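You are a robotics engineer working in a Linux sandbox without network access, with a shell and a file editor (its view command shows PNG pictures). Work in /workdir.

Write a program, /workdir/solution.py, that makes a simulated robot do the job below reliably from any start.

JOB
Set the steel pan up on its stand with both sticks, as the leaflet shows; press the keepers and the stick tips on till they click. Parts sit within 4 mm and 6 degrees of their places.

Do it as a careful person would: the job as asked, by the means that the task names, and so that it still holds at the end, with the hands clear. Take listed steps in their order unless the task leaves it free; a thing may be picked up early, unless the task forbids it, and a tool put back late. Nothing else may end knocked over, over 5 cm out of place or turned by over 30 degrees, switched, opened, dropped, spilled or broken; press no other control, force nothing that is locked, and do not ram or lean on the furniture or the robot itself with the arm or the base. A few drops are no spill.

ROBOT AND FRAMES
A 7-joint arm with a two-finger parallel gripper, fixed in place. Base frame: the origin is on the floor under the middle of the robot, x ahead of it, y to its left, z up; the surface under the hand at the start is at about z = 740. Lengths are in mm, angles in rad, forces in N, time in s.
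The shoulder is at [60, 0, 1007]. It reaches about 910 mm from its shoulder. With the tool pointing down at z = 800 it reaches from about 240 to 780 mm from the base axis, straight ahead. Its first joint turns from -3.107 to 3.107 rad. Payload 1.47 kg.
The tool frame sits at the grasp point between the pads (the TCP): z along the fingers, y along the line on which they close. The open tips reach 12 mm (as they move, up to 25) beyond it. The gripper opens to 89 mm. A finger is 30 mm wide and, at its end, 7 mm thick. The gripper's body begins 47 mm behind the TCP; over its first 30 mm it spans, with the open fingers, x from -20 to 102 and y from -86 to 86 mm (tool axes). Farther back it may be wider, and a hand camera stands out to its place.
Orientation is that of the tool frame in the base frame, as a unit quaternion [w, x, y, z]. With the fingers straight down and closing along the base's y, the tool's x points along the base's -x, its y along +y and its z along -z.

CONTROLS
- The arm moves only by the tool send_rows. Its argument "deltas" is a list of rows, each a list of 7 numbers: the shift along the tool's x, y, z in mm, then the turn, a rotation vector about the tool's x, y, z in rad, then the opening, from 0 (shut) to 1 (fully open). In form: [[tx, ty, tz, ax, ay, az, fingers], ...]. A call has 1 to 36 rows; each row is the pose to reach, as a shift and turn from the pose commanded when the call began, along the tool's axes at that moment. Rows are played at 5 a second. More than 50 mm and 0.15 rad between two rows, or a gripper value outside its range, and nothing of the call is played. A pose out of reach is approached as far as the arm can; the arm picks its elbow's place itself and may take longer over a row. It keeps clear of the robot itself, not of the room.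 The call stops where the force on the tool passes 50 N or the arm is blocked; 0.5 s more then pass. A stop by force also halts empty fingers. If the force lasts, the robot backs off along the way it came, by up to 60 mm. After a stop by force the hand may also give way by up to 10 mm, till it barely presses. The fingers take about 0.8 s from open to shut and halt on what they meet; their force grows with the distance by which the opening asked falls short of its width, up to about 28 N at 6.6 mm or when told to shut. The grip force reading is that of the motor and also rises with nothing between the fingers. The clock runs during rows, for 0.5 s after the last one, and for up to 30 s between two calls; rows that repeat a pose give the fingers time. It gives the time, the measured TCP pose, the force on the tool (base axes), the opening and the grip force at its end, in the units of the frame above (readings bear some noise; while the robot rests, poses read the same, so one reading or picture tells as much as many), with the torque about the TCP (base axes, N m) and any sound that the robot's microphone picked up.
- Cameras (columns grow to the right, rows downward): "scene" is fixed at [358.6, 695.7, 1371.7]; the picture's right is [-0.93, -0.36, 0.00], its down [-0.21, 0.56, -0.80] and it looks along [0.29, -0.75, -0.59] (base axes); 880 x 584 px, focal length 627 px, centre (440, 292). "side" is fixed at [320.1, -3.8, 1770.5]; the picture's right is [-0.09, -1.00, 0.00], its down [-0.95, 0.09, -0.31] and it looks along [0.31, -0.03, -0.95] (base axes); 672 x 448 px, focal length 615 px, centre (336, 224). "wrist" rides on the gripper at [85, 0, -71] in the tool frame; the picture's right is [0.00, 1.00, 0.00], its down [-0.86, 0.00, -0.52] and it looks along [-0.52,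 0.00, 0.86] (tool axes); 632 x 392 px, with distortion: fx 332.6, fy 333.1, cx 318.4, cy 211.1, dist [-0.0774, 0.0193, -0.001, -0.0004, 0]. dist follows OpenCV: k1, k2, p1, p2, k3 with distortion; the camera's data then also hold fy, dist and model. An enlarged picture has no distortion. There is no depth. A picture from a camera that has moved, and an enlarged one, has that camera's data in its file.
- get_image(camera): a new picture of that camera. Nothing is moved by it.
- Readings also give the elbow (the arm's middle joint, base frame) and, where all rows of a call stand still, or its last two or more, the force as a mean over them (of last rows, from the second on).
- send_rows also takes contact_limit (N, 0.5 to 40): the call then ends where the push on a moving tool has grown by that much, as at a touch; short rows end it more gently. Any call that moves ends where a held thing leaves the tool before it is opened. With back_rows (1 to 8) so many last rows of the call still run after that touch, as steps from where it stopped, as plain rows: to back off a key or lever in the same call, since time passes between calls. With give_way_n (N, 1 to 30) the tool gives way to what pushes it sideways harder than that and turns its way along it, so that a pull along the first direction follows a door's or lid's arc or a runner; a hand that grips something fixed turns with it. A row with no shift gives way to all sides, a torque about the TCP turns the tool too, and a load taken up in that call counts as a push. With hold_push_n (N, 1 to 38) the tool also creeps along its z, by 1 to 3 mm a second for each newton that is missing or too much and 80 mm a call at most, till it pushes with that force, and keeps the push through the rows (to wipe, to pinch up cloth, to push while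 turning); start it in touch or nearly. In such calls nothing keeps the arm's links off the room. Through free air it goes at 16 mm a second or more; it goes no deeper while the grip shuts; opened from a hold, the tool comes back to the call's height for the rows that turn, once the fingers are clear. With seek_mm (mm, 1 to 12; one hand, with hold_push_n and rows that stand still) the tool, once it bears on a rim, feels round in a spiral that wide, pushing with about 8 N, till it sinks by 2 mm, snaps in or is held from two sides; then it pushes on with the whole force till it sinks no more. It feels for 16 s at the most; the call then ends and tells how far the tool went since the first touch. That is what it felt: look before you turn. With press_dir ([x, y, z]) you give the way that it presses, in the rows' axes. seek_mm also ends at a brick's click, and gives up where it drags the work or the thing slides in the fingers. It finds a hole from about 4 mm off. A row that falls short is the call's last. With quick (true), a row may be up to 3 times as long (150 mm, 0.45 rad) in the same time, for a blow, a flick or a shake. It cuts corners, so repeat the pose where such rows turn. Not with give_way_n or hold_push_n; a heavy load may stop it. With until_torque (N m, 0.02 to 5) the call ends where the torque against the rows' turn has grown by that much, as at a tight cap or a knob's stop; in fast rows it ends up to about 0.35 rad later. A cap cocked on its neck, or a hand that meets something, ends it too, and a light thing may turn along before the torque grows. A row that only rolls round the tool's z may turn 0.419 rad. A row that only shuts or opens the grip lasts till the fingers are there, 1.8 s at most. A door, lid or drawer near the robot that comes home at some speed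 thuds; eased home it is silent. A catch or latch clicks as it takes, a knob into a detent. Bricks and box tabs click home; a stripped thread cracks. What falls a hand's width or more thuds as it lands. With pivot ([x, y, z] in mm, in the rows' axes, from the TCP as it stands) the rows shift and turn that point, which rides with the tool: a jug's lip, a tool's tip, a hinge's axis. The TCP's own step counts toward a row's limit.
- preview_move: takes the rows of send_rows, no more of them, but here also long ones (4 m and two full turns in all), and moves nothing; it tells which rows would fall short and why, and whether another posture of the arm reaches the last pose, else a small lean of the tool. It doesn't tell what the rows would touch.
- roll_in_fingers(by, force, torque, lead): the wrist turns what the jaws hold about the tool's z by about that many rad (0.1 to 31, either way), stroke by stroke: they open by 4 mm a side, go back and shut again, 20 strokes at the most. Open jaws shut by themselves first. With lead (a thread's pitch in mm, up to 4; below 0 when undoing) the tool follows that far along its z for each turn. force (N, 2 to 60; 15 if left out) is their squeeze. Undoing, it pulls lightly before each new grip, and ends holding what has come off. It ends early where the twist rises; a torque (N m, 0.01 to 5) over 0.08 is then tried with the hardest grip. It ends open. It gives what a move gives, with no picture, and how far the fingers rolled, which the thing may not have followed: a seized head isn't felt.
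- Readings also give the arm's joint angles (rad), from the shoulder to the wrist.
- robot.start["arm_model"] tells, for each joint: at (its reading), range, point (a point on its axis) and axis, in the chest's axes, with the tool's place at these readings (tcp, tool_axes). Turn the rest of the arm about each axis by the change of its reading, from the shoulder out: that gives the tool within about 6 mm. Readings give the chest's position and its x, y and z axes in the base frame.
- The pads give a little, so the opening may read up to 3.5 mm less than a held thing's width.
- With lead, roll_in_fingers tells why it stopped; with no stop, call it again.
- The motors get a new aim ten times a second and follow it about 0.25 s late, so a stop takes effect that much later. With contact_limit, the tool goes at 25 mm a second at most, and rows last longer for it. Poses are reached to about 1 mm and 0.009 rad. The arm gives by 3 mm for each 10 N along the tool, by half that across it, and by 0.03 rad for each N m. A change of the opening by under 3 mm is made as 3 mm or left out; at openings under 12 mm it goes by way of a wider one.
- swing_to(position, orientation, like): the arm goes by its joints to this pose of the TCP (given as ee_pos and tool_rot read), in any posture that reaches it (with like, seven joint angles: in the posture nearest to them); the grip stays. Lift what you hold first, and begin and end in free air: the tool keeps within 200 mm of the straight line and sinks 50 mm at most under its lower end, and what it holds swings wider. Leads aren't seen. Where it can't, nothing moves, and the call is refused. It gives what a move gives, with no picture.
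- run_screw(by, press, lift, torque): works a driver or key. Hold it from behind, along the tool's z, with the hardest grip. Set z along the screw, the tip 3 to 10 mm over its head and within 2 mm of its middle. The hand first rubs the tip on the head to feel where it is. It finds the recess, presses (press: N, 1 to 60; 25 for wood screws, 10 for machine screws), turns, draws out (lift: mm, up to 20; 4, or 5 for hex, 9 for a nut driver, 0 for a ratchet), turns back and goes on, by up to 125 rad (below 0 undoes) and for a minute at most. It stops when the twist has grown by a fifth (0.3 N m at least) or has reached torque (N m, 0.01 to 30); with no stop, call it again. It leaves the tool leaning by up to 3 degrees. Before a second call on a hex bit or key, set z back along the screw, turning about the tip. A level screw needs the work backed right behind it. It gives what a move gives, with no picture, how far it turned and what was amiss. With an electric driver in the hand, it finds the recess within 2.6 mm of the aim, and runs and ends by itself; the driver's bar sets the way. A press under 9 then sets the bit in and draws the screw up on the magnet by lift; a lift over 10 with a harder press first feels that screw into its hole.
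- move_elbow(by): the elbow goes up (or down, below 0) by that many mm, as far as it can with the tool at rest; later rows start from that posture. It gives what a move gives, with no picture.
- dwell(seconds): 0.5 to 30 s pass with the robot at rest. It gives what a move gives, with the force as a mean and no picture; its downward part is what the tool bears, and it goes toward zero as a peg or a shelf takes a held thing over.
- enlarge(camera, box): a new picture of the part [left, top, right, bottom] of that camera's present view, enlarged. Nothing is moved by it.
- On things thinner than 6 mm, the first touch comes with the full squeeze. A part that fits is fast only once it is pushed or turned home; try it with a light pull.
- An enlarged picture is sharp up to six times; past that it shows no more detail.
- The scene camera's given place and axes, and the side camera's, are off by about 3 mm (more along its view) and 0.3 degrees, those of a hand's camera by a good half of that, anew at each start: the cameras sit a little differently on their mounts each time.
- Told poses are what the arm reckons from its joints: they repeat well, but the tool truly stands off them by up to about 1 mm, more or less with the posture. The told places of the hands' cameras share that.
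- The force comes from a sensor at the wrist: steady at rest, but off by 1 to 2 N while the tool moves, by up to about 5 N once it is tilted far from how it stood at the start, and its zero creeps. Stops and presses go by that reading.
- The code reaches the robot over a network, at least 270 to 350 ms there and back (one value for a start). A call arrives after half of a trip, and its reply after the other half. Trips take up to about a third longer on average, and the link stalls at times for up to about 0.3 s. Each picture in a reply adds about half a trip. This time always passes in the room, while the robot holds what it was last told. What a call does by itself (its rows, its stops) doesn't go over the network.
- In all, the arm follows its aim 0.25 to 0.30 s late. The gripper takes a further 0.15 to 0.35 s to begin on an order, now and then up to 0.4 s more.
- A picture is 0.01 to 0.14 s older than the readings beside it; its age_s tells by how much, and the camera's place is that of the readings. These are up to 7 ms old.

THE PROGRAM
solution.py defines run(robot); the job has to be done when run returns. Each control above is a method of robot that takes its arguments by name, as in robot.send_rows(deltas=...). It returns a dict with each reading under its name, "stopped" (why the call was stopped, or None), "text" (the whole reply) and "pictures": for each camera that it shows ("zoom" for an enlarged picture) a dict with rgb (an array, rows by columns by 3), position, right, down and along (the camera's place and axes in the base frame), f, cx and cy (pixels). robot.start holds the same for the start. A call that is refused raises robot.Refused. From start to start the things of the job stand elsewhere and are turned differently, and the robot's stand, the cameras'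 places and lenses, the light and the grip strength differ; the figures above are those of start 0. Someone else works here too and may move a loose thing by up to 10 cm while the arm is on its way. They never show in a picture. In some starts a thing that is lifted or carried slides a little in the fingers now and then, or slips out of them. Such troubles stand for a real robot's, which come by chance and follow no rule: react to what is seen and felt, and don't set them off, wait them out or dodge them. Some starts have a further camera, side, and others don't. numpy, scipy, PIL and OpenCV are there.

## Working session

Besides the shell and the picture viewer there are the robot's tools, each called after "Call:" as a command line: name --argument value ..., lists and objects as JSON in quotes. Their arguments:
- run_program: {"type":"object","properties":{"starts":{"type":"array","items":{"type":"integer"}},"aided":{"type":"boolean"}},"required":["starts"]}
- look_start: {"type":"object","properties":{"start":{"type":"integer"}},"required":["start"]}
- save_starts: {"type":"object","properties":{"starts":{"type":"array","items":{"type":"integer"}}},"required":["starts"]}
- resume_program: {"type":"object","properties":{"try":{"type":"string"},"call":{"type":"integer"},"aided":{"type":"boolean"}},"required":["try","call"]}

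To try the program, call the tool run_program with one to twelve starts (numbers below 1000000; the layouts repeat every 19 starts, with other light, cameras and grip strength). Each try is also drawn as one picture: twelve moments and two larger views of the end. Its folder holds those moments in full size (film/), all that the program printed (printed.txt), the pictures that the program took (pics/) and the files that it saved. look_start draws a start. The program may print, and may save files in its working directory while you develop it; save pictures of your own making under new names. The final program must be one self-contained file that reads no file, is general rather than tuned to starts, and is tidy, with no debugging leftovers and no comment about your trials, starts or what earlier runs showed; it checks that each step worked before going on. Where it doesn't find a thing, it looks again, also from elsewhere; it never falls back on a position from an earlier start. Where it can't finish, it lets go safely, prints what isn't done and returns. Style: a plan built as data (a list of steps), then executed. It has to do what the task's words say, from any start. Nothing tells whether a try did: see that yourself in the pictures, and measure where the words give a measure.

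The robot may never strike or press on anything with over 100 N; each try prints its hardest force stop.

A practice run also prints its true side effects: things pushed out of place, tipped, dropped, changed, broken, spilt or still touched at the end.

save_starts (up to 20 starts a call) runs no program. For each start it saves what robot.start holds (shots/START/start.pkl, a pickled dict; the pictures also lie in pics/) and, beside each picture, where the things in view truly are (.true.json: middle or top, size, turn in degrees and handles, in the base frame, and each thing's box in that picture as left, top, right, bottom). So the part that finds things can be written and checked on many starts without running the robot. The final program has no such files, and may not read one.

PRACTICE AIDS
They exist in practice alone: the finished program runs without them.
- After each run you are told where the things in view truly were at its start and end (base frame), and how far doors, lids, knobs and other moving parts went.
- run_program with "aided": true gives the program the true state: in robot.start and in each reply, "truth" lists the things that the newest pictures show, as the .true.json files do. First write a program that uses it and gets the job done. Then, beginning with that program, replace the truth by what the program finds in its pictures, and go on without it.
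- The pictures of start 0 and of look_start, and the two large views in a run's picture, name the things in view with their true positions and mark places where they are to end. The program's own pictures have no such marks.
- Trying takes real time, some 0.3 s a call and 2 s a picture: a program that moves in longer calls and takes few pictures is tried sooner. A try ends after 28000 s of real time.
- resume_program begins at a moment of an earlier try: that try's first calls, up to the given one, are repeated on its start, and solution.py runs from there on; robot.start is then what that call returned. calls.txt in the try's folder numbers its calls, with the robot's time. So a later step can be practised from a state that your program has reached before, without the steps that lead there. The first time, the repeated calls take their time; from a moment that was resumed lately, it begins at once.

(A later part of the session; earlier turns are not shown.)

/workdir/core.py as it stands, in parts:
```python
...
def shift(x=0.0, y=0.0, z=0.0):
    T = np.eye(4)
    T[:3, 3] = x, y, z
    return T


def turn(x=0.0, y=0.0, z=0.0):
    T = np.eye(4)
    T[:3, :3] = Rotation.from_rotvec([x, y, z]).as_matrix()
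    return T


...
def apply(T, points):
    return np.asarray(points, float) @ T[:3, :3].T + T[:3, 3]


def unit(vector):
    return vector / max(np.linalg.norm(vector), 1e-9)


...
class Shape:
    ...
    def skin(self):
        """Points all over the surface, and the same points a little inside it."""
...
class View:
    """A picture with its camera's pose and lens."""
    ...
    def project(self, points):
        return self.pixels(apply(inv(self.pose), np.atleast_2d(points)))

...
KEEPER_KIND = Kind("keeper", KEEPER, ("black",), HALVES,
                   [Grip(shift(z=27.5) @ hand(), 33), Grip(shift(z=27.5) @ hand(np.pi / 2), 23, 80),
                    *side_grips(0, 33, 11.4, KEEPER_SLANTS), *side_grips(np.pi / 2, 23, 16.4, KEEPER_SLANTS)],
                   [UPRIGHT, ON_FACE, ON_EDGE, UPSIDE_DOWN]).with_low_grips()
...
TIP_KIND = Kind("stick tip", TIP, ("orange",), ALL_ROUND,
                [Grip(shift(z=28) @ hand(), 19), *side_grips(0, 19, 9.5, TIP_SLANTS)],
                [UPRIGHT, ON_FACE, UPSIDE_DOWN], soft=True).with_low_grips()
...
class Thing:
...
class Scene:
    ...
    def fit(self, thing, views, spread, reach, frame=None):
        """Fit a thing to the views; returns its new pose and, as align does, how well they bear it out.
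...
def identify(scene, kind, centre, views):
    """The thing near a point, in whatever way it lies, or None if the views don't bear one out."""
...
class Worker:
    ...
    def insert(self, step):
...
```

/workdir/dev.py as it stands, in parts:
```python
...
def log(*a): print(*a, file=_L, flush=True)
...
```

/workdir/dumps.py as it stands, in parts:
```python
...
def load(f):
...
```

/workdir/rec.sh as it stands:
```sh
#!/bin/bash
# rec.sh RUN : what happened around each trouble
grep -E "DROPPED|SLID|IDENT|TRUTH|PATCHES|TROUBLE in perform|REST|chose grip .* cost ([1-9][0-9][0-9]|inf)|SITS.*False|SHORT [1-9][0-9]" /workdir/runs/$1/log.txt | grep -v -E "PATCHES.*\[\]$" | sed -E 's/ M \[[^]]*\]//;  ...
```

Call:
run_program --starts '[200,201,202,203,204,205,206,207]' --aided true

```text
start 200: the program ran to its end; ended at 940 s after 396 calls; force stops 0; side effects: none; picture: runs/044_start200/film.png
truly, at the start (base frame, mm): steel pan plinth middle [635.0, -33.0, 766.0], turned -88.0 degrees; yellow fork post middle [695.0, 377.0, 835.0], turned -81.0 degrees; pan stick middle [715.0, 253.0, 819.0], turned -81.0 degrees; yellow fork post middle [705.0, 317.0, 835.0], turned -81.0 degrees; pan stick middle [724.0, 199.0, 819.0], turned -81.0 degrees; green brace middle [777.0, -3.0, 746.0], turned -93.0 degrees; steel pan middle [631.0, -338.0, 791.0], turned 6.0 degrees; black keeper middle [486.0, 286.0, 748.0], turned -77.0 degrees; orange stick tip middle [538.0, 239.0, 750.0], turned -87.0 degrees; black keeper middle [617.0, 317.0, 748.0], turned -109.0 degrees; orange stick tip middle [487.0, 74.0, 750.0], turned -63.0 degrees; post holder middle [709.0, 288.0, 758.0], turned -81.0 degrees
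truly, at the end (base frame, mm): steel pan plinth middle [635.0, -33.0, 766.0], turned -88.0 degrees; yellow fork post middle [631.0, 79.0, 843.0], turned -88.0 degrees; pan stick middle [591.0, 113.0, 827.0], turned 101.0 degrees; yellow fork post middle [640.0, -145.0, 843.0], turned -88.0 degrees; pan stick middle [604.0, -183.0, 827.0], turned -179.0 degrees; green brace middle [636.0, -33.0, 798.0], turned 92.0 degrees; steel pan middle [636.0, -33.0, 869.0], turned 93.0 degrees; black keeper middle [631.0, 79.0, 923.0], turned -88.0 degrees; orange stick tip middle [591.0, 113.0, 889.0], turned -144.0 degrees; black keeper middle [640.0, -145.0, 923.0], turned 92.0 degrees; orange stick tip middle [604.0, -183.0, 889.0], turned -66.0 degrees
brace: the brace has left the fingers
pan: the pan is not where it was
(let go at [526. 114. 933.] )
left keeper: the keeper has left the fingers
right stick: the stick has left the fingers
(let go at [591. 114. 966.] )
left stick: the stick has left the fingers
right stick tip: the fingers closed to 17.1 mm on the stick tip
(let go at [497. -86. 903.] )
right stick tip: the stick tip has left the fingers
Done.

start 201: the program ran to its end; ended at 908 s after 365 calls; force stops 0; side effects: none; picture: runs/044_start201/film.png
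truly, at the start (base frame, mm): steel pan plinth middle [594.0, -37.0, 766.0], turned -85.0 degrees; yellow fork post middle [729.0, 348.0, 835.0], turned -89.0 degrees; pan stick middle [732.0, 223.0, 819.0], turned -89.0 degrees; yellow fork post middle [730.0, 288.0, 835.0], turned -89.0 degrees; pan stick middle [734.0, 168.0, 819.0], turned -89.0 degrees; green brace middle [731.0, -56.0, 746.0], turned -97.0 degrees; steel pan middle [617.0, -357.0, 791.0], turned -11.0 degrees; black keeper middle [543.0, 277.0, 748.0], turned -95.0 degrees; orange stick tip middle [599.0, 287.0, 750.0], turned -56.0 degrees; black keeper middle [649.0, 344.0, 748.0], turned -48.0 degrees; orange stick tip middle [592.0, 225.0, 750.0], turned -60.0 degrees
truly, at the end (base frame, mm): steel pan plinth middle [594.0, -37.0, 766.0], turned -85.0 degrees; yellow fork post middle [585.0, 75.0, 843.0], turned -85.0 degrees; pan stick middle [544.0, 107.0, 827.0], turned -130.0 degrees; yellow fork post middle [603.0, -149.0, 843.0], turned -85.0 degrees; pan stick middle [569.0, -187.0, 827.0], turned -114.0 degrees; green brace middle [594.0, -37.0, 798.0], turned -85.0 degrees; steel pan middle [593.0, -35.0, 869.0], turned 95.0 degrees; black keeper middle [585.0, 75.0, 923.0], turned -86.0 degrees; orange stick tip middle [544.0, 107.0, 889.0], turned 12.0 degrees; black keeper middle [603.0, -149.0, 923.0], turned 95.0 degrees; orange stick tip middle [569.0, -187.0, 889.0], turned -25.0 degrees
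(let go at [470. -89. 965.] )
right keeper: the keeper has left the fingers
(let go at [ 678.   90. 1012.] )
right stick: the stick has left the fingers
right stick: there is no clear way
Putting it back: there is no clear way
(let go at [541. 108. 948.] )
left stick tip: the stick tip has left the fingers
Done.

start 202: the program ran to its end; ended at 1264 s after 504 calls; force stops 0; side effects: none; picture: runs/044_start202/film.png
truly, at the start (base frame, mm): steel pan plinth middle [584.0, -65.0, 766.0], turned -89.0 degrees; yellow fork post middle [691.0, 318.0, 835.0], turned -87.0 degrees; pan stick middle [698.0, 193.0, 819.0], turned -87.0 degrees; yellow fork post middle [694.0, 258.0, 835.0], turned -87.0 degrees; pan stick middle [701.0, 138.0, 819.0], turned -87.0 degrees; green brace middle [715.0, -40.0, 746.0], turned -89.0 degrees; steel pan middle [562.0, -388.0, 791.0], turned 17.0 degrees; black keeper middle [483.0, 243.0, 748.0], turned -125.0 degrees; orange stick tip middle [593.0, 261.0, 750.0], turned -83.0 degrees; black keeper middle [540.0, 183.0, 748.0], turned -84.0 degrees; orange stick tip middle [609.0, 204.0, 750.0], turned -58.0 degrees
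truly, at the end (base frame, mm): steel pan plinth middle [584.0, -65.0, 766.0], turned -89.0 degrees; yellow fork post middle [583.0, 47.0, 843.0], turned -90.0 degrees; pan stick middle [545.0, 82.0, 827.0], turned -134.0 degrees; yellow fork post middle [585.0, -177.0, 843.0], turned -89.0 degrees; pan stick middle [548.0, -213.0, 827.0], turned 163.0 degrees; green brace middle [584.0, -65.0, 798.0], turned -90.0 degrees; steel pan middle [584.0, -64.0, 869.0], turned 91.0 degrees; black keeper middle [585.0, -177.0, 923.0], turned 91.0 degrees; orange stick tip middle [545.0, 82.0, 889.0], turned -82.0 degrees; black keeper middle [583.0, 47.0, 923.0], turned 90.0 degrees; orange stick tip middle [548.0, -213.0, 889.0], turned -6.0 degrees
pan: the pan is not where it was
(let go at [580.  47. 975.] )
left keeper: the keeper has left the fingers
left keeper: there is no clear way
left keeper: there is no clear way
left keeper: the keeper has left the fingers
(let go at [ 444. -107. 1012.] )
right stick: the stick has left the fingers
right stick tip: the stick tip has left the fingers
(let go at [542.  83. 947.] )
left stick tip: the stick tip has left the fingers
Done.

start 203: the program ran to its end; ended at 826 s after 343 calls; force stops 0; side effects: none; picture: runs/044_start203/film.png
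truly, at the start (base frame, mm): steel pan plinth middle [587.0, -62.0, 766.0], turned -109.0 degrees; yellow fork post middle [721.0, 369.0, 835.0], turned -100.0 degrees; pan stick middle [700.0, 246.0, 819.0], turned -100.0 degrees; yellow fork post middle [711.0, 310.0, 835.0], turned -100.0 degrees; pan stick middle [691.0, 192.0, 819.0], turned -100.0 degrees; green brace middle [754.0, -86.0, 746.0], turned -94.0 degrees; steel pan middle [636.0, -376.0, 791.0], turned -8.0 degrees; black keeper middle [503.0, 346.0, 748.0], turned -119.0 degrees; orange stick tip middle [515.0, 282.0, 750.0], turned -109.0 degrees; black keeper middle [559.0, 222.0, 748.0], turned -62.0 degrees; orange stick tip middle [614.0, 212.0, 750.0], turned -67.0 degrees
truly, at the end (base frame, mm): steel pan plinth middle [587.0, -62.0, 766.0], turned -109.0 degrees; yellow fork post middle [625.0, 44.0, 843.0], turned -109.0 degrees; pan stick middle [600.0, 90.0, 827.0], turned -170.0 degrees; yellow fork post middle [550.0, -168.0, 843.0], turned -109.0 degrees; pan stick middle [502.0, -189.0, 827.0], turned 30.0 degrees; green brace middle [587.0, -62.0, 798.0], turned 71.0 degrees; steel pan middle [588.0, -61.0, 869.0], turned 71.0 degrees; black keeper middle [625.0, 44.0, 923.0], turned -109.0 degrees; orange stick tip middle [502.0, -189.0, 890.0], turned -126.0 degrees; black keeper middle [550.0, -168.0, 923.0], turned -110.0 degrees; orange stick tip middle [600.0, 90.0, 890.0], turned 162.0 degrees
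(let go at [472. -87. 943.] )
right keeper: the keeper has left the fingers
(let go at [451. -88. 948.] )
right stick: the stick has left the fingers
(let go at [ 432. -119.  928.] )
right stick tip: the stick tip has left the fingers
right stick tip: the stick tip is not where it was
Done.

start 204: the program ran to its end; ended at 1127 s after 443 calls; force stops 0; side effects: none; picture: runs/044_start204/film.png
truly, at the start (base frame, mm): steel pan plinth middle [577.0, -26.0, 766.0], turned -93.0 degrees; yellow fork post middle [710.0, 392.0, 835.0], turned -94.0 degrees; pan stick middle [701.0, 267.0, 819.0], turned -94.0 degrees; yellow fork post middle [706.0, 332.0, 835.0], turned -94.0 degrees; pan stick middle [698.0, 212.0, 819.0], turned -94.0 degrees; green brace middle [757.0, -75.0, 746.0], turned -121.0 degrees; steel pan middle [603.0, -374.0, 791.0], turned -1.0 degrees; black keeper middle [628.0, 356.0, 748.0], turned -89.0 degrees; orange stick tip middle [482.0, 205.0, 750.0], turned -83.0 degrees; black keeper middle [627.0, 301.0, 748.0], turned -119.0 degrees; orange stick tip middle [524.0, 225.0, 750.0], turned -95.0 degrees; post holder middle [704.0, 302.0, 758.0], turned -94.0 degrees
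truly, at the end (base frame, mm): steel pan plinth middle [577.0, -26.0, 766.0], turned -93.0 degrees; yellow fork post middle [584.0, 86.0, 843.0], turned -93.0 degrees; pan stick middle [548.0, 123.0, 827.0], turned -120.0 degrees; yellow fork post middle [571.0, -138.0, 843.0], turned -93.0 degrees; pan stick middle [531.0, -172.0, 827.0], turned -95.0 degrees; green brace middle [578.0, -27.0, 798.0], turned -93.0 degrees; steel pan middle [577.0, -26.0, 869.0], turned 87.0 degrees; black keeper middle [571.0, -138.0, 923.0], turned 87.0 degrees; orange stick tip middle [531.0, -172.0, 889.0], turned -87.0 degrees; black keeper middle [584.0, 86.0, 923.0], turned 87.0 degrees; orange stick tip middle [548.0, 124.0, 890.0], turned 65.0 degrees
right keeper: the keeper has left the fingers
right keeper: the keeper has left the fingers
(let go at [582.  85. 975.] )
left keeper: the keeper has left the fingers
left keeper: the pose is out of reach
left keeper: the pose is out of reach
(let go at [551. 147. 963.] )
left stick: the stick has left the fingers
(let go at [543. 136. 947.] )
left stick tip: the stick tip has left the fingers
Done.

start 205: the program ran to its end; ended at 858 s after 357 calls; force stops 0; side effects: none; picture: runs/044_start205/film.png
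truly, at the start (base frame, mm): steel pan plinth middle [605.0, -34.0, 766.0], turned -98.0 degrees; yellow fork post middle [718.0, 389.0, 835.0], turned -93.0 degrees; pan stick middle [713.0, 264.0, 819.0], turned -93.0 degrees; yellow fork post middle [716.0, 329.0, 835.0], turned -93.0 degrees; pan stick middle [710.0, 209.0, 819.0], turned -93.0 degrees; green brace middle [752.0, -21.0, 746.0], turned -91.0 degrees; steel pan middle [622.0, -390.0, 791.0], turned -30.0 degrees; black keeper middle [540.0, 353.0, 748.0], turned -84.0 degrees; orange stick tip middle [650.0, 243.0, 750.0], turned -96.0 degrees; black keeper middle [510.0, 182.0, 748.0], turned -82.0 degrees; orange stick tip middle [592.0, 186.0, 750.0], turned -126.0 degrees
truly, at the end (base frame, mm): steel pan plinth middle [605.0, -34.0, 766.0], turned -98.0 degrees; yellow fork post middle [619.0, 77.0, 843.0], turned -98.0 degrees; pan stick middle [586.0, 118.0, 827.0], turned -3.0 degrees; yellow fork post middle [590.0, -145.0, 843.0], turned -98.0 degrees; pan stick middle [548.0, -175.0, 827.0], turned -97.0 degrees; green brace middle [605.0, -34.0, 798.0], turned 82.0 degrees; steel pan middle [605.0, -33.0, 869.0], turned 82.0 degrees; black keeper middle [619.0, 77.0, 923.0], turned -98.0 degrees; orange stick tip middle [548.0, -175.0, 890.0], turned -100.0 degrees; black keeper middle [590.0, -145.0, 923.0], turned 82.0 degrees; orange stick tip middle [586.0, 118.0, 889.0], turned 44.0 degrees
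(let go at [528. 103. 948.] )
left keeper: the keeper has left the fingers
(let go at [599. 136. 965.] )
left stick: the stick has left the fingers
left stick: the fingers don't get to the stick
left stick: the pose is out of reach
Putting it back: the pose is out of reach
(let go at [564. 208. 812.] )
right stick tip: the stick tip has left the fingers
Done.

start 206: the program ran to its end; ended at 1896 s after 892 calls; force stops 0; side effects: none; picture: runs/044_start206/film.png
truly, at the start (base frame, mm): steel pan plinth middle [603.0, -13.0, 766.0], turned -84.0 degrees; yellow fork post middle [684.0, 400.0, 835.0], turned -92.0 degrees; pan stick middle [679.0, 275.0, 819.0], turned -92.0 degrees; yellow fork post middle [682.0, 340.0, 835.0], turned -92.0 degrees; pan stick middle [677.0, 221.0, 819.0], turned -92.0 degrees; green brace middle [721.0, -62.0, 746.0], turned -90.0 degrees; steel pan middle [662.0, -372.0, 791.0], turned 22.0 degrees; black keeper middle [568.0, 371.0, 748.0], turned -111.0 degrees; orange stick tip middle [712.0, 167.0, 750.0], turned -70.0 degrees; black keeper middle [517.0, 206.0, 748.0], turned -107.0 degrees; orange stick tip middle [574.0, 223.0, 750.0], turned -88.0 degrees
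truly, at the end (base frame, mm): steel pan plinth middle [603.0, -13.0, 766.0], turned -84.0 degrees; yellow fork post middle [592.0, 98.0, 843.0], turned -84.0 degrees; pan stick middle [679.0, 275.0, 819.0], turned -92.0 degrees; yellow fork post middle [614.0, -125.0, 843.0], turned -84.0 degrees; pan stick middle [677.0, 221.0, 819.0], turned -92.0 degrees; green brace middle [603.0, -13.0, 798.0], turned -84.0 degrees; steel pan middle [603.0, -13.0, 869.0], turned 96.0 degrees; black keeper middle [317.0, 348.0, 751.0], turned 120.0 degrees; orange stick tip middle [712.0, 167.0, 750.0], turned -70.0 degrees; black keeper middle [614.0, -125.0, 923.0], turned 97.0 degrees; orange stick tip middle [574.0, 223.0, 750.0], turned -88.0 degrees
(let go at [524. 291. 837.] )
left keeper: the keeper has left the fingers
left keeper: the left keeper doesn't go in
left keeper: the left keeper doesn't go in
left keeper: the left keeper doesn't go in
left keeper: the left keeper doesn't go in
left keeper: the left keeper doesn't go in
left keeper: the left keeper doesn't go in
left keeper: the left keeper doesn't go in
left keeper: the keeper is not where it was
left keeper: the left keeper doesn't go in
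left keeper: the left keeper doesn't go in
left keeper: the left keeper doesn't go in
Not done: left keeper, right stick, left stick, right stick tip, left stick tip

start 207: the program ran to its end; ended at 1006 s after 393 calls; force stops 0; side effects: none; picture: runs/044_start207/film.png
truly, at the start (base frame, mm): steel pan plinth middle [635.0, -51.0, 766.0], turned -92.0 degrees; yellow fork post middle [740.0, 370.0, 835.0], turned -104.0 degrees; pan stick middle [710.0, 248.0, 819.0], turned -104.0 degrees; yellow fork post middle [725.0, 311.0, 835.0], turned -104.0 degrees; pan stick middle [697.0, 195.0, 819.0], turned -104.0 degrees; green brace middle [772.0, -43.0, 746.0], turned -89.0 degrees; steel pan middle [661.0, -369.0, 791.0], turned 14.0 degrees; black keeper middle [550.0, 316.0, 748.0], turned -127.0 degrees; orange stick tip middle [468.0, 173.0, 750.0], turned -119.0 degrees; black keeper middle [542.0, 224.0, 748.0], turned -68.0 degrees; orange stick tip middle [519.0, 145.0, 750.0], turned -78.0 degrees
truly, at the end (base frame, mm): steel pan plinth middle [635.0, -51.0, 766.0], turned -92.0 degrees; yellow fork post middle [638.0, 61.0, 843.0], turned -92.0 degrees; pan stick middle [601.0, 98.0, 827.0], turned 145.0 degrees; yellow fork post middle [632.0, -163.0, 843.0], turned -92.0 degrees; pan stick middle [592.0, -197.0, 827.0], turned -92.0 degrees; green brace middle [635.0, -51.0, 798.0], turned 88.0 degrees; steel pan middle [635.0, -50.0, 869.0], turned 88.0 degrees; black keeper middle [632.0, -163.0, 923.0], turned 89.0 degrees; orange stick tip middle [592.0, -197.0, 889.0], turned -120.0 degrees; black keeper middle [638.0, 61.0, 923.0], turned -92.0 degrees; orange stick tip middle [595.0,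 25.0, 769.0], turned -22.0 degrees
(let go at [437. 243. 808.] )
right keeper: the keeper has left the fingers
(let go at [578. 198. 949.] )
left stick: the stick has left the fingers
(let go at [ 572. -192.  947.] )
right stick tip: the stick tip has left the fingers
left stick tip: the stick tip can't be taken where it lies
left stick tip: the stick tip can't be taken where it lies
left stick tip: the stick tip can't be taken where it lies
Not done: left stick tip
```

```bash
cd /workdir; ls runs | tail -3; ./rec.sh 044_start206 210 | head -40
```

```text
044_start205
044_start206
044_start207
DROPPED at [524 291 837]
 TROUBLE in perform the keeper has left the fingers
 PATCHES keeper [[506, 336, 764], [757, 570, 746], [527, 570, 746]]
 IDENT [37, 38, 39, 40] keeper near [506 336 764] -> (([504.1, 338.4, 756.4]), 'up', ([-0., 1., -0]), 'z axis', ([-0.71, 0.71, -0 ])) 1.6s 0.91/90 0.89/95 0.40/-30 0.36/-40 0.46/-11 0.47/-9 0.30/-48 0.30/-87
 TRUTH [([504, 338, 756], 90), ([614, -125, 923], 0)]
 chose grip 15 cost 392 [489 353 767] tilt 55 cam +0.8 j [1 1.2 2.4] over 0 -> REST up [0 0 1] [424 305 771] tilt 35 cam -0.6 j [0.7 1 0.7] over 0
 IDENT [49, 50, 51, 52] keeper near [430 295 748] -> (([429.6, 295.5, 748.4]), 'up', ([ 0., -0., -1]), 'z axis', ([ 0., -0., -1])) 1.5s 0.98/94 0.97/148 0.60/20 0.67/47 0.33/-57 0.51/4 0.32/-49 0.44/-28
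 TRUTH []
 chose grip 10 cost 586 [443 303 769] tilt 35 cam -0.6 j [0.1 1.5 0.1] over 0 -> REST up [-1 0 0] [366 397 768] tilt 55 cam +0.8 j [1.3 1 2.5] over 0
 IDENT [56, 57, 58, 59] keeper near [355 416 750] -> (([355.2, 414.3, 751.4]), 'up', ([-1., 0., -0]), 'z axis', ([ 0.49, -0.87, -0 ])) 1.5s 0.91/118 0.98/112 0.59/-37 0.55/11 0.35/-39 0.23/-89 0.29/-56 0.20/-78
 TRUTH [([355, 414, 751], 90), ([614, -125, 923], 0)]
 chose grip 5 cost 171 [364 398 769] tilt 35 cam +0.6 j [1 0.7 2.2] over 0 -> seat [590 116 942] tilt 55 cam -0.8 j [0.8 1.6 0.9] over 0
 SHORT 11.6
 SHORT 11.6
 SHORT 11.2
 SHORT 11.4
 SHORT 11.3
 SHORT 11.3
 TROUBLE in perform the left keeper doesn't go in
 chose grip 5 cost 173 [365 397 769] tilt 35 cam +0.6 j [1 0.7 2.2] over 0 -> seat [590 116 942] tilt 55 cam -0.8 j [0.8 1.6 0.9] over 0
 SHORT 11.4
 SHORT 11.1
 SHORT 11.1
 SHORT 11.2
 SHORT 11.5
 SHORT 11.3
 TROUBLE in perform the left keeper doesn't go in
 chose grip 4 cost 173 [365 397 769] tilt 35 cam -0.6 j [1 0.7 0.9] over 0 -> seat [594 80 942] tilt 55 cam +0.8 j [0.9 1.5 2.2] over 0
 TROUBLE in perform the left keeper doesn't go in
 chose grip 4 cost 173 [365 398 769] tilt 35 cam -0.6 j [1 0.7 1 ] over 0 -> seat [594 80 942] tilt 55 cam +0.8 j [0.9 1.5 2.2] over 0
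 TROUBLE in perform the left keeper doesn't go in
 chose grip 3 cost 217 [367 396 766] tilt 55 cam +0.8 j [1.3 1 2.5] over 0 -> seat [591 114 944] tilt 35 cam -0.6 j [0.6 1.4 1 ] over 0
 SHORT 10.5
 SHORT 11.8
 SHORT 10.9
 SHORT 10.9
 SHORT 11.1
 SHORT 11.0
 TROUBLE in perform the left keeper doesn't go in
 chose grip 3 cost 215 [367 395 766] tilt 55 cam +0.8 j [1.3 1 2.5] over 0 -> seat [590 113 944] tilt 35 cam -0.6 j [0.6 1.4 1 ] over 0
```

```bash
cd /workdir && ./rec.sh 044_start207 210 | tail -22
```

```text
 PATCHES stick tip [[461, 167, 750]]
 IDENT [75, 76, 77, 78] stick tip near [461 167 750] -> (([459.1, 170.8, 750.5]), 'up', ([-0., -0., 1]), 'z axis', ([ 0., -0., 1])) 1.4s 1.00/57 0.85/51 0.54/7 0.51/-2 0.52/2 0.49/-1 0.44/-11
 TRUTH [([459, 171, 750], 0), ([519, 145, 750], 0)]
 chose grip 13 cost 531 [546 171 766] tilt 0 cam -0.0 j [0 0.6 0 ] over 0 -> REST up [-1 0 0] [550 265 767] tilt 0 cam +0.0 j [0 0.7 1.5] over 0
 IDENT [87, 88, 89, 90] stick near [551 265 744] -> (([550.3, 264.6, 745 ]), 'up', ([-1., 0., -0]), 'z axis', ([-0.5 , 0.87, -0 ])) 1.1s 0.98/128 0.98/129 0.22/-68 0.15/-72 0.07/-148
 TRUTH [([550, 265, 745], 90), ([592, -198, 828], 0)]
 chose grip 9 cost 162 [543 277 770] tilt 35 cam +0.6 j [0.7 1 2.2] over 0 -> seat [603 122 841] tilt 55 cam -0.8 j [0.8 1.6 0.8] over 0
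DROPPED at [ 572 -192 947]
 TROUBLE in perform the stick tip has left the fingers
 PATCHES stick tip [[596, 25, 767], [672, -88, 746]]
 IDENT [107, 108, 109, 110] stick tip near [596 25 767] -> (([595.7, 26.8, 769 ]), 'up', ([-0.98, -0 , -0.2 ]), 'z axis', ([ 0.57, 0.8 , -0.2 ])) 1.4s 0.96/27 0.50/-2 0.62/7 0.92/30 0.65/4 0.50/0 0.60/3
 TRUTH [([459, 171, 750], 0), ([595, 25, 769], 87)]
 SHORT 11.5
 TROUBLE in perform the stick tip can't be taken where it lies
 PATCHES stick tip [[588, 4, 746]]
 IDENT [120, 121, 122, 123] stick tip near [588 4 746] -> (([594.9, 24.3, 768.8]), 'up', ([-1., 0., -0]), 'z axis', ([-0.45, -0.89, -0 ])) 1.0s 0.65/5 0.99/24 0.78/4 0.69/7 0.94/23 0.75/17
 TRUTH [([592, -197, 889], 1), ([595, 25, 769], 87)]
 TROUBLE in perform the stick tip can't be taken where it lies
 PATCHES stick tip [[597, 24, 766], [675, -87, 746]]
 IDENT [137, 138, 139, 140] stick tip near [597 24 766] -> (([595.2, 24.1, 768.3]), 'up', ([-1., 0., 0]), 'z axis', ([-0.46, -0.89, 0 ])) 1.3s 0.55/0 0.99/39 0.57/-1 0.96/28 0.66/5 0.55/4 0.71/14
 TRUTH [([592, -197, 889], 1), ([595, 25, 769], 87)]
 TROUBLE in perform the stick tip can't be taken where it lies
```

```bash
cd /workdir && cat t_ident.py | head -50; cat > /tmp/crop.py <<'E'
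import sys, pickle, cv2, numpy as np
sys.path.insert(0,'/workdir'); import core as C
rows=[]
for f in sys.argv[1:]:
    d=pickle.load(open(f,'rb')); row=[]
    for vd in d['views']:
        v=C.View.__new__(C.View); v.__dict__.update({k:x for k,x in vd.items() if x is not None}); v.rgb=cv2.imdecode(vd['rgb'],1)
        p=v.project(d['centre'])[0].astype(int); im=cv2.copyMakeBorder(v.rgb,60,60,60,60,0)[p[1]+5:p[1]+115,p[0]+5:p[0]+115]
        im=(255*(im[...,::-1]/255.)**0.5).astype(np.uint8)
        row.append(cv2.resize(im,None,fx=3,fy=3,interpolation=cv2.INTER_CUBIC))
    rows.append(np.hstack(row+[np.zeros_like(row[0])]*(4-len(row))))
cv2.imwrite('/tmp/a.png',np.vstack(rows))
E
python3 /tmp/crop.py runs/044_start206/ident037.pkl runs/044_start206/ident049.pkl runs/044_start206/ident056.pkl
```

```text
"""identify() on all recorded inspections, against the logged truth"""
from dumps import *
import glob, re
from multiprocessing import Pool
def one(f):
    s, vs, k, c = load(f); L = open(f[:f.rindex('/')] + '/log.txt').read().split('\n')
    i = next(i for i, l in enumerate(L) if l.startswith('  IDENT [%d,' % vs[0].n) or l.startswith('  IDENT [%d]' % vs[0].n)); tr = next((eval(l[8:]) for l in L[i:i + 2] if l.startswith('  TRUTH [')), None)
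    t = identify(s, k, c, vs); near = tr and min(tr, key=lambda x: np.linalg.norm(x[0] - c))
    if near and np.linalg.norm(near[0] - c) > 30 + k.shape.size / 2: near = 'none'
    if not t: return '%s %s None truth %s' % (f[5:-4], k.name[-5:], near), near and near != 'none'
    _, sup, m = s.fit(t, vs, [.3] * 3 + [.003] * 3, 2); tilt = np.arccos(t.pose[2, 2].clip(-1, 1)) / DEG
    bad = near == 'none' or near and (np.linalg.norm(t.middle - near[0]) > 3 or abs(tilt - near[1]) > 5)
    return '%s %s %s t%.0f sup %.2f/%.0f col %.2f truth %s' % (f[5:-4], k.name[-5:], t.middle.round(), tilt, sup, m, s.shows(t, vs), near), bad or sup < .85
if __name__ == '__main__':
    fs = sorted(sum([glob.glob('runs/%s/ident*.pkl' % p) for p in sys.argv[1:]], [])); R = Pool(2).map(one, fs)
    for r, bad in R: bad and print(r.replace('  ', ' '))
    print(len(R), 'dumps,', sum('None t' in r for r, _ in R), 'none')
```

View /tmp/a.png

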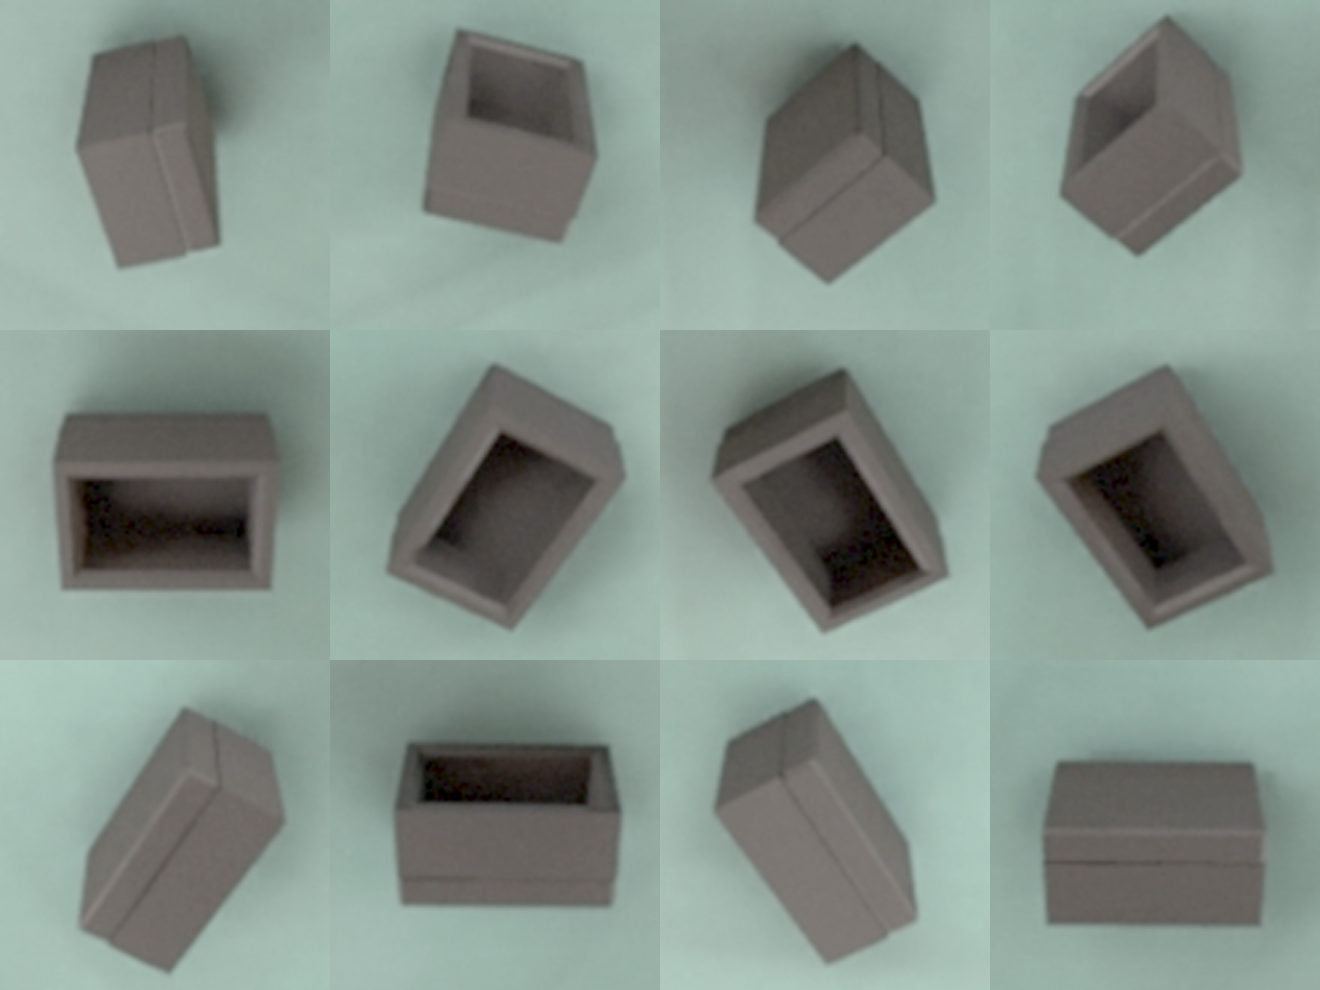

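```bash
cd /workdir && cat dumps.py; cat > t_shade.py <<'E'
from dumps import *
import glob
from multiprocessing import Pool
def shade(t, views):
    out=[]
    for v in views:
        if unit(t.pose[:3,3]-v.pose[:3,3]) @ t.pose[:3,2] > 0.3:
            hole=np.array(list(product((-2,0,2),(-2,0,2),(0,))))
            L=np.log(v.rgb.max(2)+6)
            f=lambda P: ndimage.map_coordinates(L, v.project(apply(t.pose,P)).T[::-1], order=1, mode='nearest')
            out.append(np.percentile(f(t.kind.shape.skin[1]),70)-np.median(f(hole)))
    return np.round(out,2).tolist()
def one(f):
    s,vs,k,c=load(f)
    if k not in (KEEPER_KIND,TIP_KIND): return
    t=identify(s,k,c,vs)
    if not t: return
    m=k.shape.middle; o=Thing(k,t.pose@shift(*m)@turn(x=np.pi)@shift(*-m))
    o.pose,sup,mer=s.fit(o,vs,[1.5]*3+[.09]*3,4.5,shift(*o.middle)); _,sup0,mer0=s.fit(t,vs,[1.5]*3+[.09]*3,4.5,shift(*t.middle))
    return '%s %s up%.0f  %.0f %s  | flip %.0f %s'%(f[5:-4],k.name[-3:],t.pose[2,2],mer0,shade(t,vs),mer,shade(o,vs))
for r in Pool(2).map(one,sorted(glob.glob('runs/0[234]*/ident*.pkl'))):
    r and print(r)
E
python3 t_shade.py | sed 's/_start/_/; s/\/ident/:/' | tail -75
```

```text
"""offline helpers: load the view dumps of a dev run"""
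import pickle, sys, numpy as np, cv2
sys.dont_write_bytecode = True
import core as C
from core import *
np.set_printoptions(precision=2, suppress=True, linewidth=200)
K = {k.name: k for k in (PLINTH_KIND, RACK_KIND, POST_KIND, BRACE_KIND, PAN_KIND, KEEPER_KIND, STICK_KIND, TIP_KIND)}
def load(f):
    d = pickle.load(open(f, 'rb')); s = Scene(None); s.table = d['table']
    s.things = [Thing(K[n], p, seat) for n, p, seat in d['things']]
    s.plinth = next((t for t in s.things if t.kind is PLINTH_KIND), None)
    s.ground = np.unpackbits(d['ground'])[:GRID.size // 2].reshape(GRID.shape[:2]) > 0
    vs = []
    for v in d['views']:
        o = View.__new__(View); o.__dict__.update({k: x for k, x in v.items() if k not in ('labels', 'im')})
        o.rgb = cv2.imdecode(v['rgb'], 1).astype(np.float32)
        o.covers = [(Shape(*fingers(o.opening).solids, knuckles(o.opening)[0]), inv(o.mount))]; vs.append(o)
    return s, vs, K[d['kind']], d.get('centre')
def crop(view, P, r, things=(), out=320, gain=1.3):
    c = view.project(P)[0]; px = r * view.focal[0] / np.linalg.norm(P - view.pose[:3, 3]); k = out / (2 * px)
    M = np.array([[k, 0, out / 2 - k * c[0]], [0, k, out / 2 - k * c[1]]])
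    im = cv2.warpAffine(np.clip(view.rgb[..., ::-1] * gain, 0, 255).astype(np.uint8), M, (out, out), flags=cv2.INTER_CUBIC)
    for shape, pose in things:
        t = Trace(view, shape, inv(view.pose) @ pose, 1)
        for p, a, w, pk, pl in zip(t.at, t.across, t.weight, t.peaks, t.places):
            d = np.array([-a[1], a[0]]) * w * 3; ok = (pk * (abs(pl) < 1.5)).max() > 0.3
            Q = lambda q: tuple(int(v) for v in np.rint((M @ [*q, 1]) * 16))
            cv2.line(im, Q(p - d), Q(p + d), (0, 255, 0) if ok else (255, 0, 255), 1, cv2.LINE_AA, 4)
    return im
def sheet(ims, name, cols=4):
    ims = ims + [np.zeros_like(ims[0])] * (-len(ims) % cols)
    cv2.imwrite(name, np.vstack([np.hstack(ims[i:i + cols]) for i in range(0, len(ims), cols)]))
def fit_dims(views, build, pose, p0, sig, psig=(1, 1, 1, .01, .01, .01)):
    """fit shape parameters and pose together"""
    p0 = np.array(p0, float); sig = np.r_[psig, sig]
    for rnd in range(4):
        def pts(x): return apply(pose @ twist(x[:6]), build(p0 + x[6:]).points)
        traces = [Trace(v, build(p0), inv(v.pose) @ pose, 3 if rnd == 0 else 1) for v in views]
        def off(x):
            P = pts(x); return np.concatenate([np.sum((t.view.project(P[t.ends[:, 0]] * (1 - t.share[:, None]) + P[t.ends[:, 1]] * t.share[:, None]) - t.at) * t.across, 1) for t in traces])
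        J = np.array([off(d) / d.sum() for d in np.diag(sig * .02)]).T
        st, sup = solve(traces, J, np.zeros(len(sig)), sig, rnd == 0)
        pose = pose @ twist(st[:6]); p0 = p0 + st[6:]
    return pose, p0, (sup > .3).mean()
import io
def state(f):
    class U(pickle.Unpickler):
        def persistent_load(s, k): return None if k == 'robot' else K[k[0]].grips[min(k[1], len(K[k[0]].grips) - 1)] if isinstance(k, tuple) else K.get(k) or getattr(C, k)
        def find_class(s, m, n): return getattr(C, n) if n in ('Thing', 'Move') else super().find_class(m, n)
    d = U(open(f, 'rb')).load(); w = Worker.__new__(Worker); w.__dict__.update(d); w.scene = Scene(None); w.scene.__dict__.update(d['_scene']); return w
def why(room, T):
    r = []
    if T[2, 2] > -0.45: r.append('tilt')
    if abs(T[2, 1]) > .65: r.append('roll')
    if apply(T, room.tips)[:, 2].min() < room.table - 1.5: r.append('table')
    if overreach(T) >= 6: r.append('far')
    if cramp(T) >= 1: r.append('cramp')
    return '+'.join(r) or 'g%.0f' % room.gap(T)
def tool(T): return '%s t%.0f j%s' % (T[:3, 3].round().astype(int), np.arccos(-T[2, 2].clip(-1, 1)) / DEG, np.round(wrist_joints(T), 1))
021_14:040 per up1  120 []  | flip 37 [0.0, 0.019999999552965164, 0.019999999552965164, 0.009999999776482582]
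021_14:091 tip up0  55 [0.949999988079071]  | flip 53 [0.3499999940395355]
024_2:124 tip up1  36 []  | flip 28 [-0.03999999910593033, 0.009999999776482582, -0.03999999910593033, -0.11999999731779099]
033_3:032 per up-1  153 [1.399999976158142, 1.350000023841858, 0.5899999737739563, 1.590000033378601]  | flip 105 []
033_3:044 per up0  133 [1.7200000286102295]  | flip 111 [0.1599999964237213]
033_3:067 per up0  119 [1.8200000524520874]  | flip 102 [0.14000000059604645]
033_4:051 per up1  118 []  | flip 36 [-0.0, 0.019999999552965164, 0.019999999552965164, -0.009999999776482582]
033_5:037 per up1  120 []  | flip 37 [-0.0, 0.029999999329447746, 0.009999999776482582, -0.0]
033_5:057 tip up1  58 []  | flip 46 [-0.03999999910593033, -0.009999999776482582, -0.029999999329447746, -0.09000000357627869]
034_32:054 tip up1  58 []  | flip 49 [-0.029999999329447746, -0.05999999865889549, -0.009999999776482582, -0.009999999776482582]
034_33:067 tip up-1  21 [1.309999942779541, 0.5, 0.0, -0.10999999940395355]  | flip 18 []
034_35:054 tip up1  60 []  | flip 50 [-0.05999999865889549, -0.03999999910593033, -0.019999999552965164, -0.07000000029802322]
036_17:069 per up1  120 []  | flip 38 [0.009999999776482582, 0.019999999552965164, 0.03999999910593033, -0.0]
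037_63:042 per up-0  127 [0.7200000286102295, 0.6000000238418579]  | flip 100 [0.6600000262260437]
042_131:053 tip up1  66 []  | flip 56 [-0.07000000029802322, -0.03999999910593033, -0.05000000074505806, -0.009999999776482582]
042_71:038 per up1  109 []  | flip 27 [0.0, 0.019999999552965164, -0.0, -0.009999999776482582]
042_90:077 tip up0  69 []  | flip 48 [0.1899999976158142]
043_1001:037 per up1  107 []  | flip 18 [-0.009999999776482582, 0.019999999552965164, 0.009999999776482582, 0.0]
043_1005:053 tip up1  66 []  | flip 54 [-0.03999999910593033, -0.05999999865889549, -0.019999999552965164, 0.009999999776482582]
043_1006:062 tip up0  89 [1.6699999570846558, 1.7300000190734863]  | flip 59 [-0.029999999329447746]
044_200:055 per up1  118 []  | flip 34 [0.019999999552965164, 0.009999999776482582, 0.009999999776482582, 0.019999999552965164]
044_200:114 tip up0  69 [0.6600000262260437, 1.0299999713897705]  | flip 56 [0.20000000298023224]
044_201:033 per up-1  157 [1.4800000190734863, 1.399999976158142, 0.7400000095367432, 1.059999942779541]  | flip 100 []
044_201:045 per up0  114 [0.5199999809265137]  | flip 105 []
044_201:111 tip up0  45 [1.3600000143051147]  | flip 34 [0.10999999940395355]
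044_202:047 per up-1  144 [1.809999942779541, 1.25, 1.6699999570846558, 1.2799999713897705]  | flip 96 []
044_202:075 per up-1  174 [1.3799999952316284, 1.1299999952316284, 0.49000000953674316, 1.0499999523162842]  | flip 102 []
044_202:084 per up-1  155 [1.4900000095367432, 1.2100000381469727, 0.550000011920929, 1.3899999856948853]  | flip 102 []
044_202:096 per up0  121 [0.3400000035762787, 0.27000001072883606]  | flip 94 [0.8199999928474426]
044_202:137 tip up0  60 []  | flip 48 [0.17000000178813934, 0.10999999940395355]
044_202:158 tip up0  62 []  | flip 45 [0.20999999344348907, 0.17000000178813934]
044_202:170 tip up0  67 []  | flip 49 [0.23000000417232513]
044_203:036 per up-0  77 [1.6699999570846558]  | flip 74 [0.20000000298023224, 0.14000000059604645]
044_203:088 tip up1  46 []  | flip 36 [-0.029999999329447746, -0.009999999776482582, -0.09000000357627869, -0.14000000059604645]
044_203:097 tip up1  66 []  | flip 55 [-0.07000000029802322, -0.019999999552965164, -0.009999999776482582, -0.07999999821186066]
044_204:033 per up-1  161 [1.649999976158142, 1.2400000095367432, 0.6600000262260437, 1.5099999904632568]  | flip 102 []
044_204:037 tip up1  58 []  | flip 49 [-0.10000000149011612, -0.03999999910593033, -0.11999999731779099, -0.05999999865889549]
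044_204:051 per up-0  112 [1.600000023841858]  | flip 103 [0.10000000149011612]
044_204:055 tip up1  63 []  | flip 53 [-0.029999999329447746, -0.05000000074505806, -0.019999999552965164, -0.07000000029802322]
044_204:075 per up-1  105 [1.590000033378601, 1.0199999809265137, 0.7799999713897705, 1.2799999713897705]  | flip 71 []
044_204:087 per up0  111 []  | flip 96 [0.10999999940395355]
044_204:140 tip up0  51 [2.009999990463257]  | flip 51 [-0.05000000074505806, -0.0]
044_205:038 per up1  115 []  | flip 26 [0.019999999552965164, 0.009999999776482582, -0.009999999776482582, 0.029999999329447746]
044_205:103 tip up1  54 []  | flip 45 [-0.05999999865889549, -0.0, -0.07999999821186066, -0.009999999776482582]
044_206:037 per up-0  94 [0.4099999964237213]  | flip 93 [0.5299999713897705]
044_206:049 per up-1  148 [1.6299999952316284, 0.6100000143051147, 0.9300000071525574, 1.559999942779541]  | flip 94 []
044_206:056 per up-0  119 [0.14000000059604645]  | flip 112 [1.3700000047683716]
044_206:242 per up-0  110 [0.14000000059604645]  | flip 107 [1.4299999475479126]
044_206:280 per up-0  118 [0.1599999964237213]  | flip 104 [1.4600000381469727]
044_206:315 per up-0  116 [0.14000000059604645]  | flip 105 [1.4900000095367432]
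044_207:032 per up-0  104 [1.4299999475479126]  | flip 104 []
044_207:044 per up1  122 []  | flip 34 [0.0, 0.029999999329447746, 0.009999999776482582, -0.019999999552965164]
044_207:075 tip up1  61 []  | flip 50 [-0.029999999329447746, -0.029999999329447746, -0.019999999552965164, -0.07999999821186066]
044_207:107 tip up-0  30 [0.18000000715255737, 0.07000000029802322]  | flip 26 []
044_207:120 tip up-0  24 []  | flip 22 [0.18000000715255737, 0.10000000149011612]
044_207:137 tip up0  39 []  | flip 28 [0.3199999928474426]
```

```bash
cd /workdir && python3 - <<'E'
s=open('t_shade.py').read()
s=s.replace("hole=np.array(list(product((-2,0,2),(-2,0,2),(0,))))","P=t.kind.shape.skin[0]; rim=P[P[:,2]==0]; rim=rim[np.linalg.norm(rim/rim.max(0).clip(1),np.inf,axis=1)>0.5]")
s=s.replace("out.append(np.percentile(f(t.kind.shape.skin[1]),70)-np.median(f(hole)))","out.append(np.median(f(rim*.92))-np.percentile(f(rim*.4),25))")
s=s.replace("return np.round(out,2).tolist()","return ' '.join('%.2f'%x for x in out)")
s=s.replace("    m=k.shape","    if t.pose[2,2]>.9: return\n    m=k.shape")
open('t_shade.py','w').write(s)
E
python3 t_shade.py | sed 's/_start/_/; s/\/ident/:/' | tail -75
```

```text
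021_14:091 tip up0  55 0.63  | flip 53 0.10
033_3:032 per up-1  153 1.32 1.52 0.79 1.24  | flip 105 
033_3:044 per up0  133 0.77  | flip 111 0.05
033_3:067 per up0  119 0.81  | flip 102 0.05
034_33:067 tip up-1  21 1.53 0.61 0.01 -0.08  | flip 18 
037_63:042 per up-0  127 0.51 0.46  | flip 100 0.03
042_90:077 tip up0  69   | flip 48 -0.04
043_1006:062 tip up0  89 0.80 0.73  | flip 59 -0.05
044_200:114 tip up0  69 0.28 0.66  | flip 56 -0.03
044_201:033 per up-1  157 1.58 1.50 0.86 1.28  | flip 100 
044_201:045 per up0  114 0.25  | flip 105 
044_201:111 tip up0  45 0.65  | flip 34 -0.02
044_202:047 per up-1  144 1.36 1.27 1.44 1.48  | flip 96 
044_202:075 per up-1  174 1.53 1.31 0.43 0.96  | flip 102 
044_202:084 per up-1  155 1.57 1.20 0.62 1.67  | flip 102 
044_202:096 per up0  121 0.25 0.32  | flip 94 0.14
044_202:137 tip up0  60   | flip 48 -0.04 -0.07
044_202:158 tip up0  62   | flip 45 -0.03 -0.04
044_202:170 tip up0  67   | flip 49 -0.05
044_203:036 per up-0  77 0.60  | flip 74 0.10 0.04
044_204:033 per up-1  161 1.67 1.74 0.78 1.28  | flip 102 
044_204:051 per up-0  112 1.18  | flip 103 0.02
044_204:075 per up-1  105 1.42 1.62 0.86 1.33  | flip 71 
044_204:087 per up0  111   | flip 96 0.04
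044_204:140 tip up0  51 1.14  | flip 51 -0.04 -0.03
044_206:037 per up-0  94 0.09  | flip 93 0.37
044_206:049 per up-1  148 1.49 0.95 1.76 1.55  | flip 94 
044_206:056 per up-0  119 0.02  | flip 112 0.81
044_206:242 per up-0  110 0.03  | flip 107 0.75
044_206:280 per up-0  118 0.04  | flip 104 0.81
044_206:315 per up-0  116 0.03  | flip 105 0.79
044_207:032 per up-0  104 0.94  | flip 104 
044_207:107 tip up-0  30 -0.09 -0.13  | flip 26 
044_207:120 tip up-0  24   | flip 22 0.11 0.02
044_207:137 tip up0  39   | flip 28 -0.08
```

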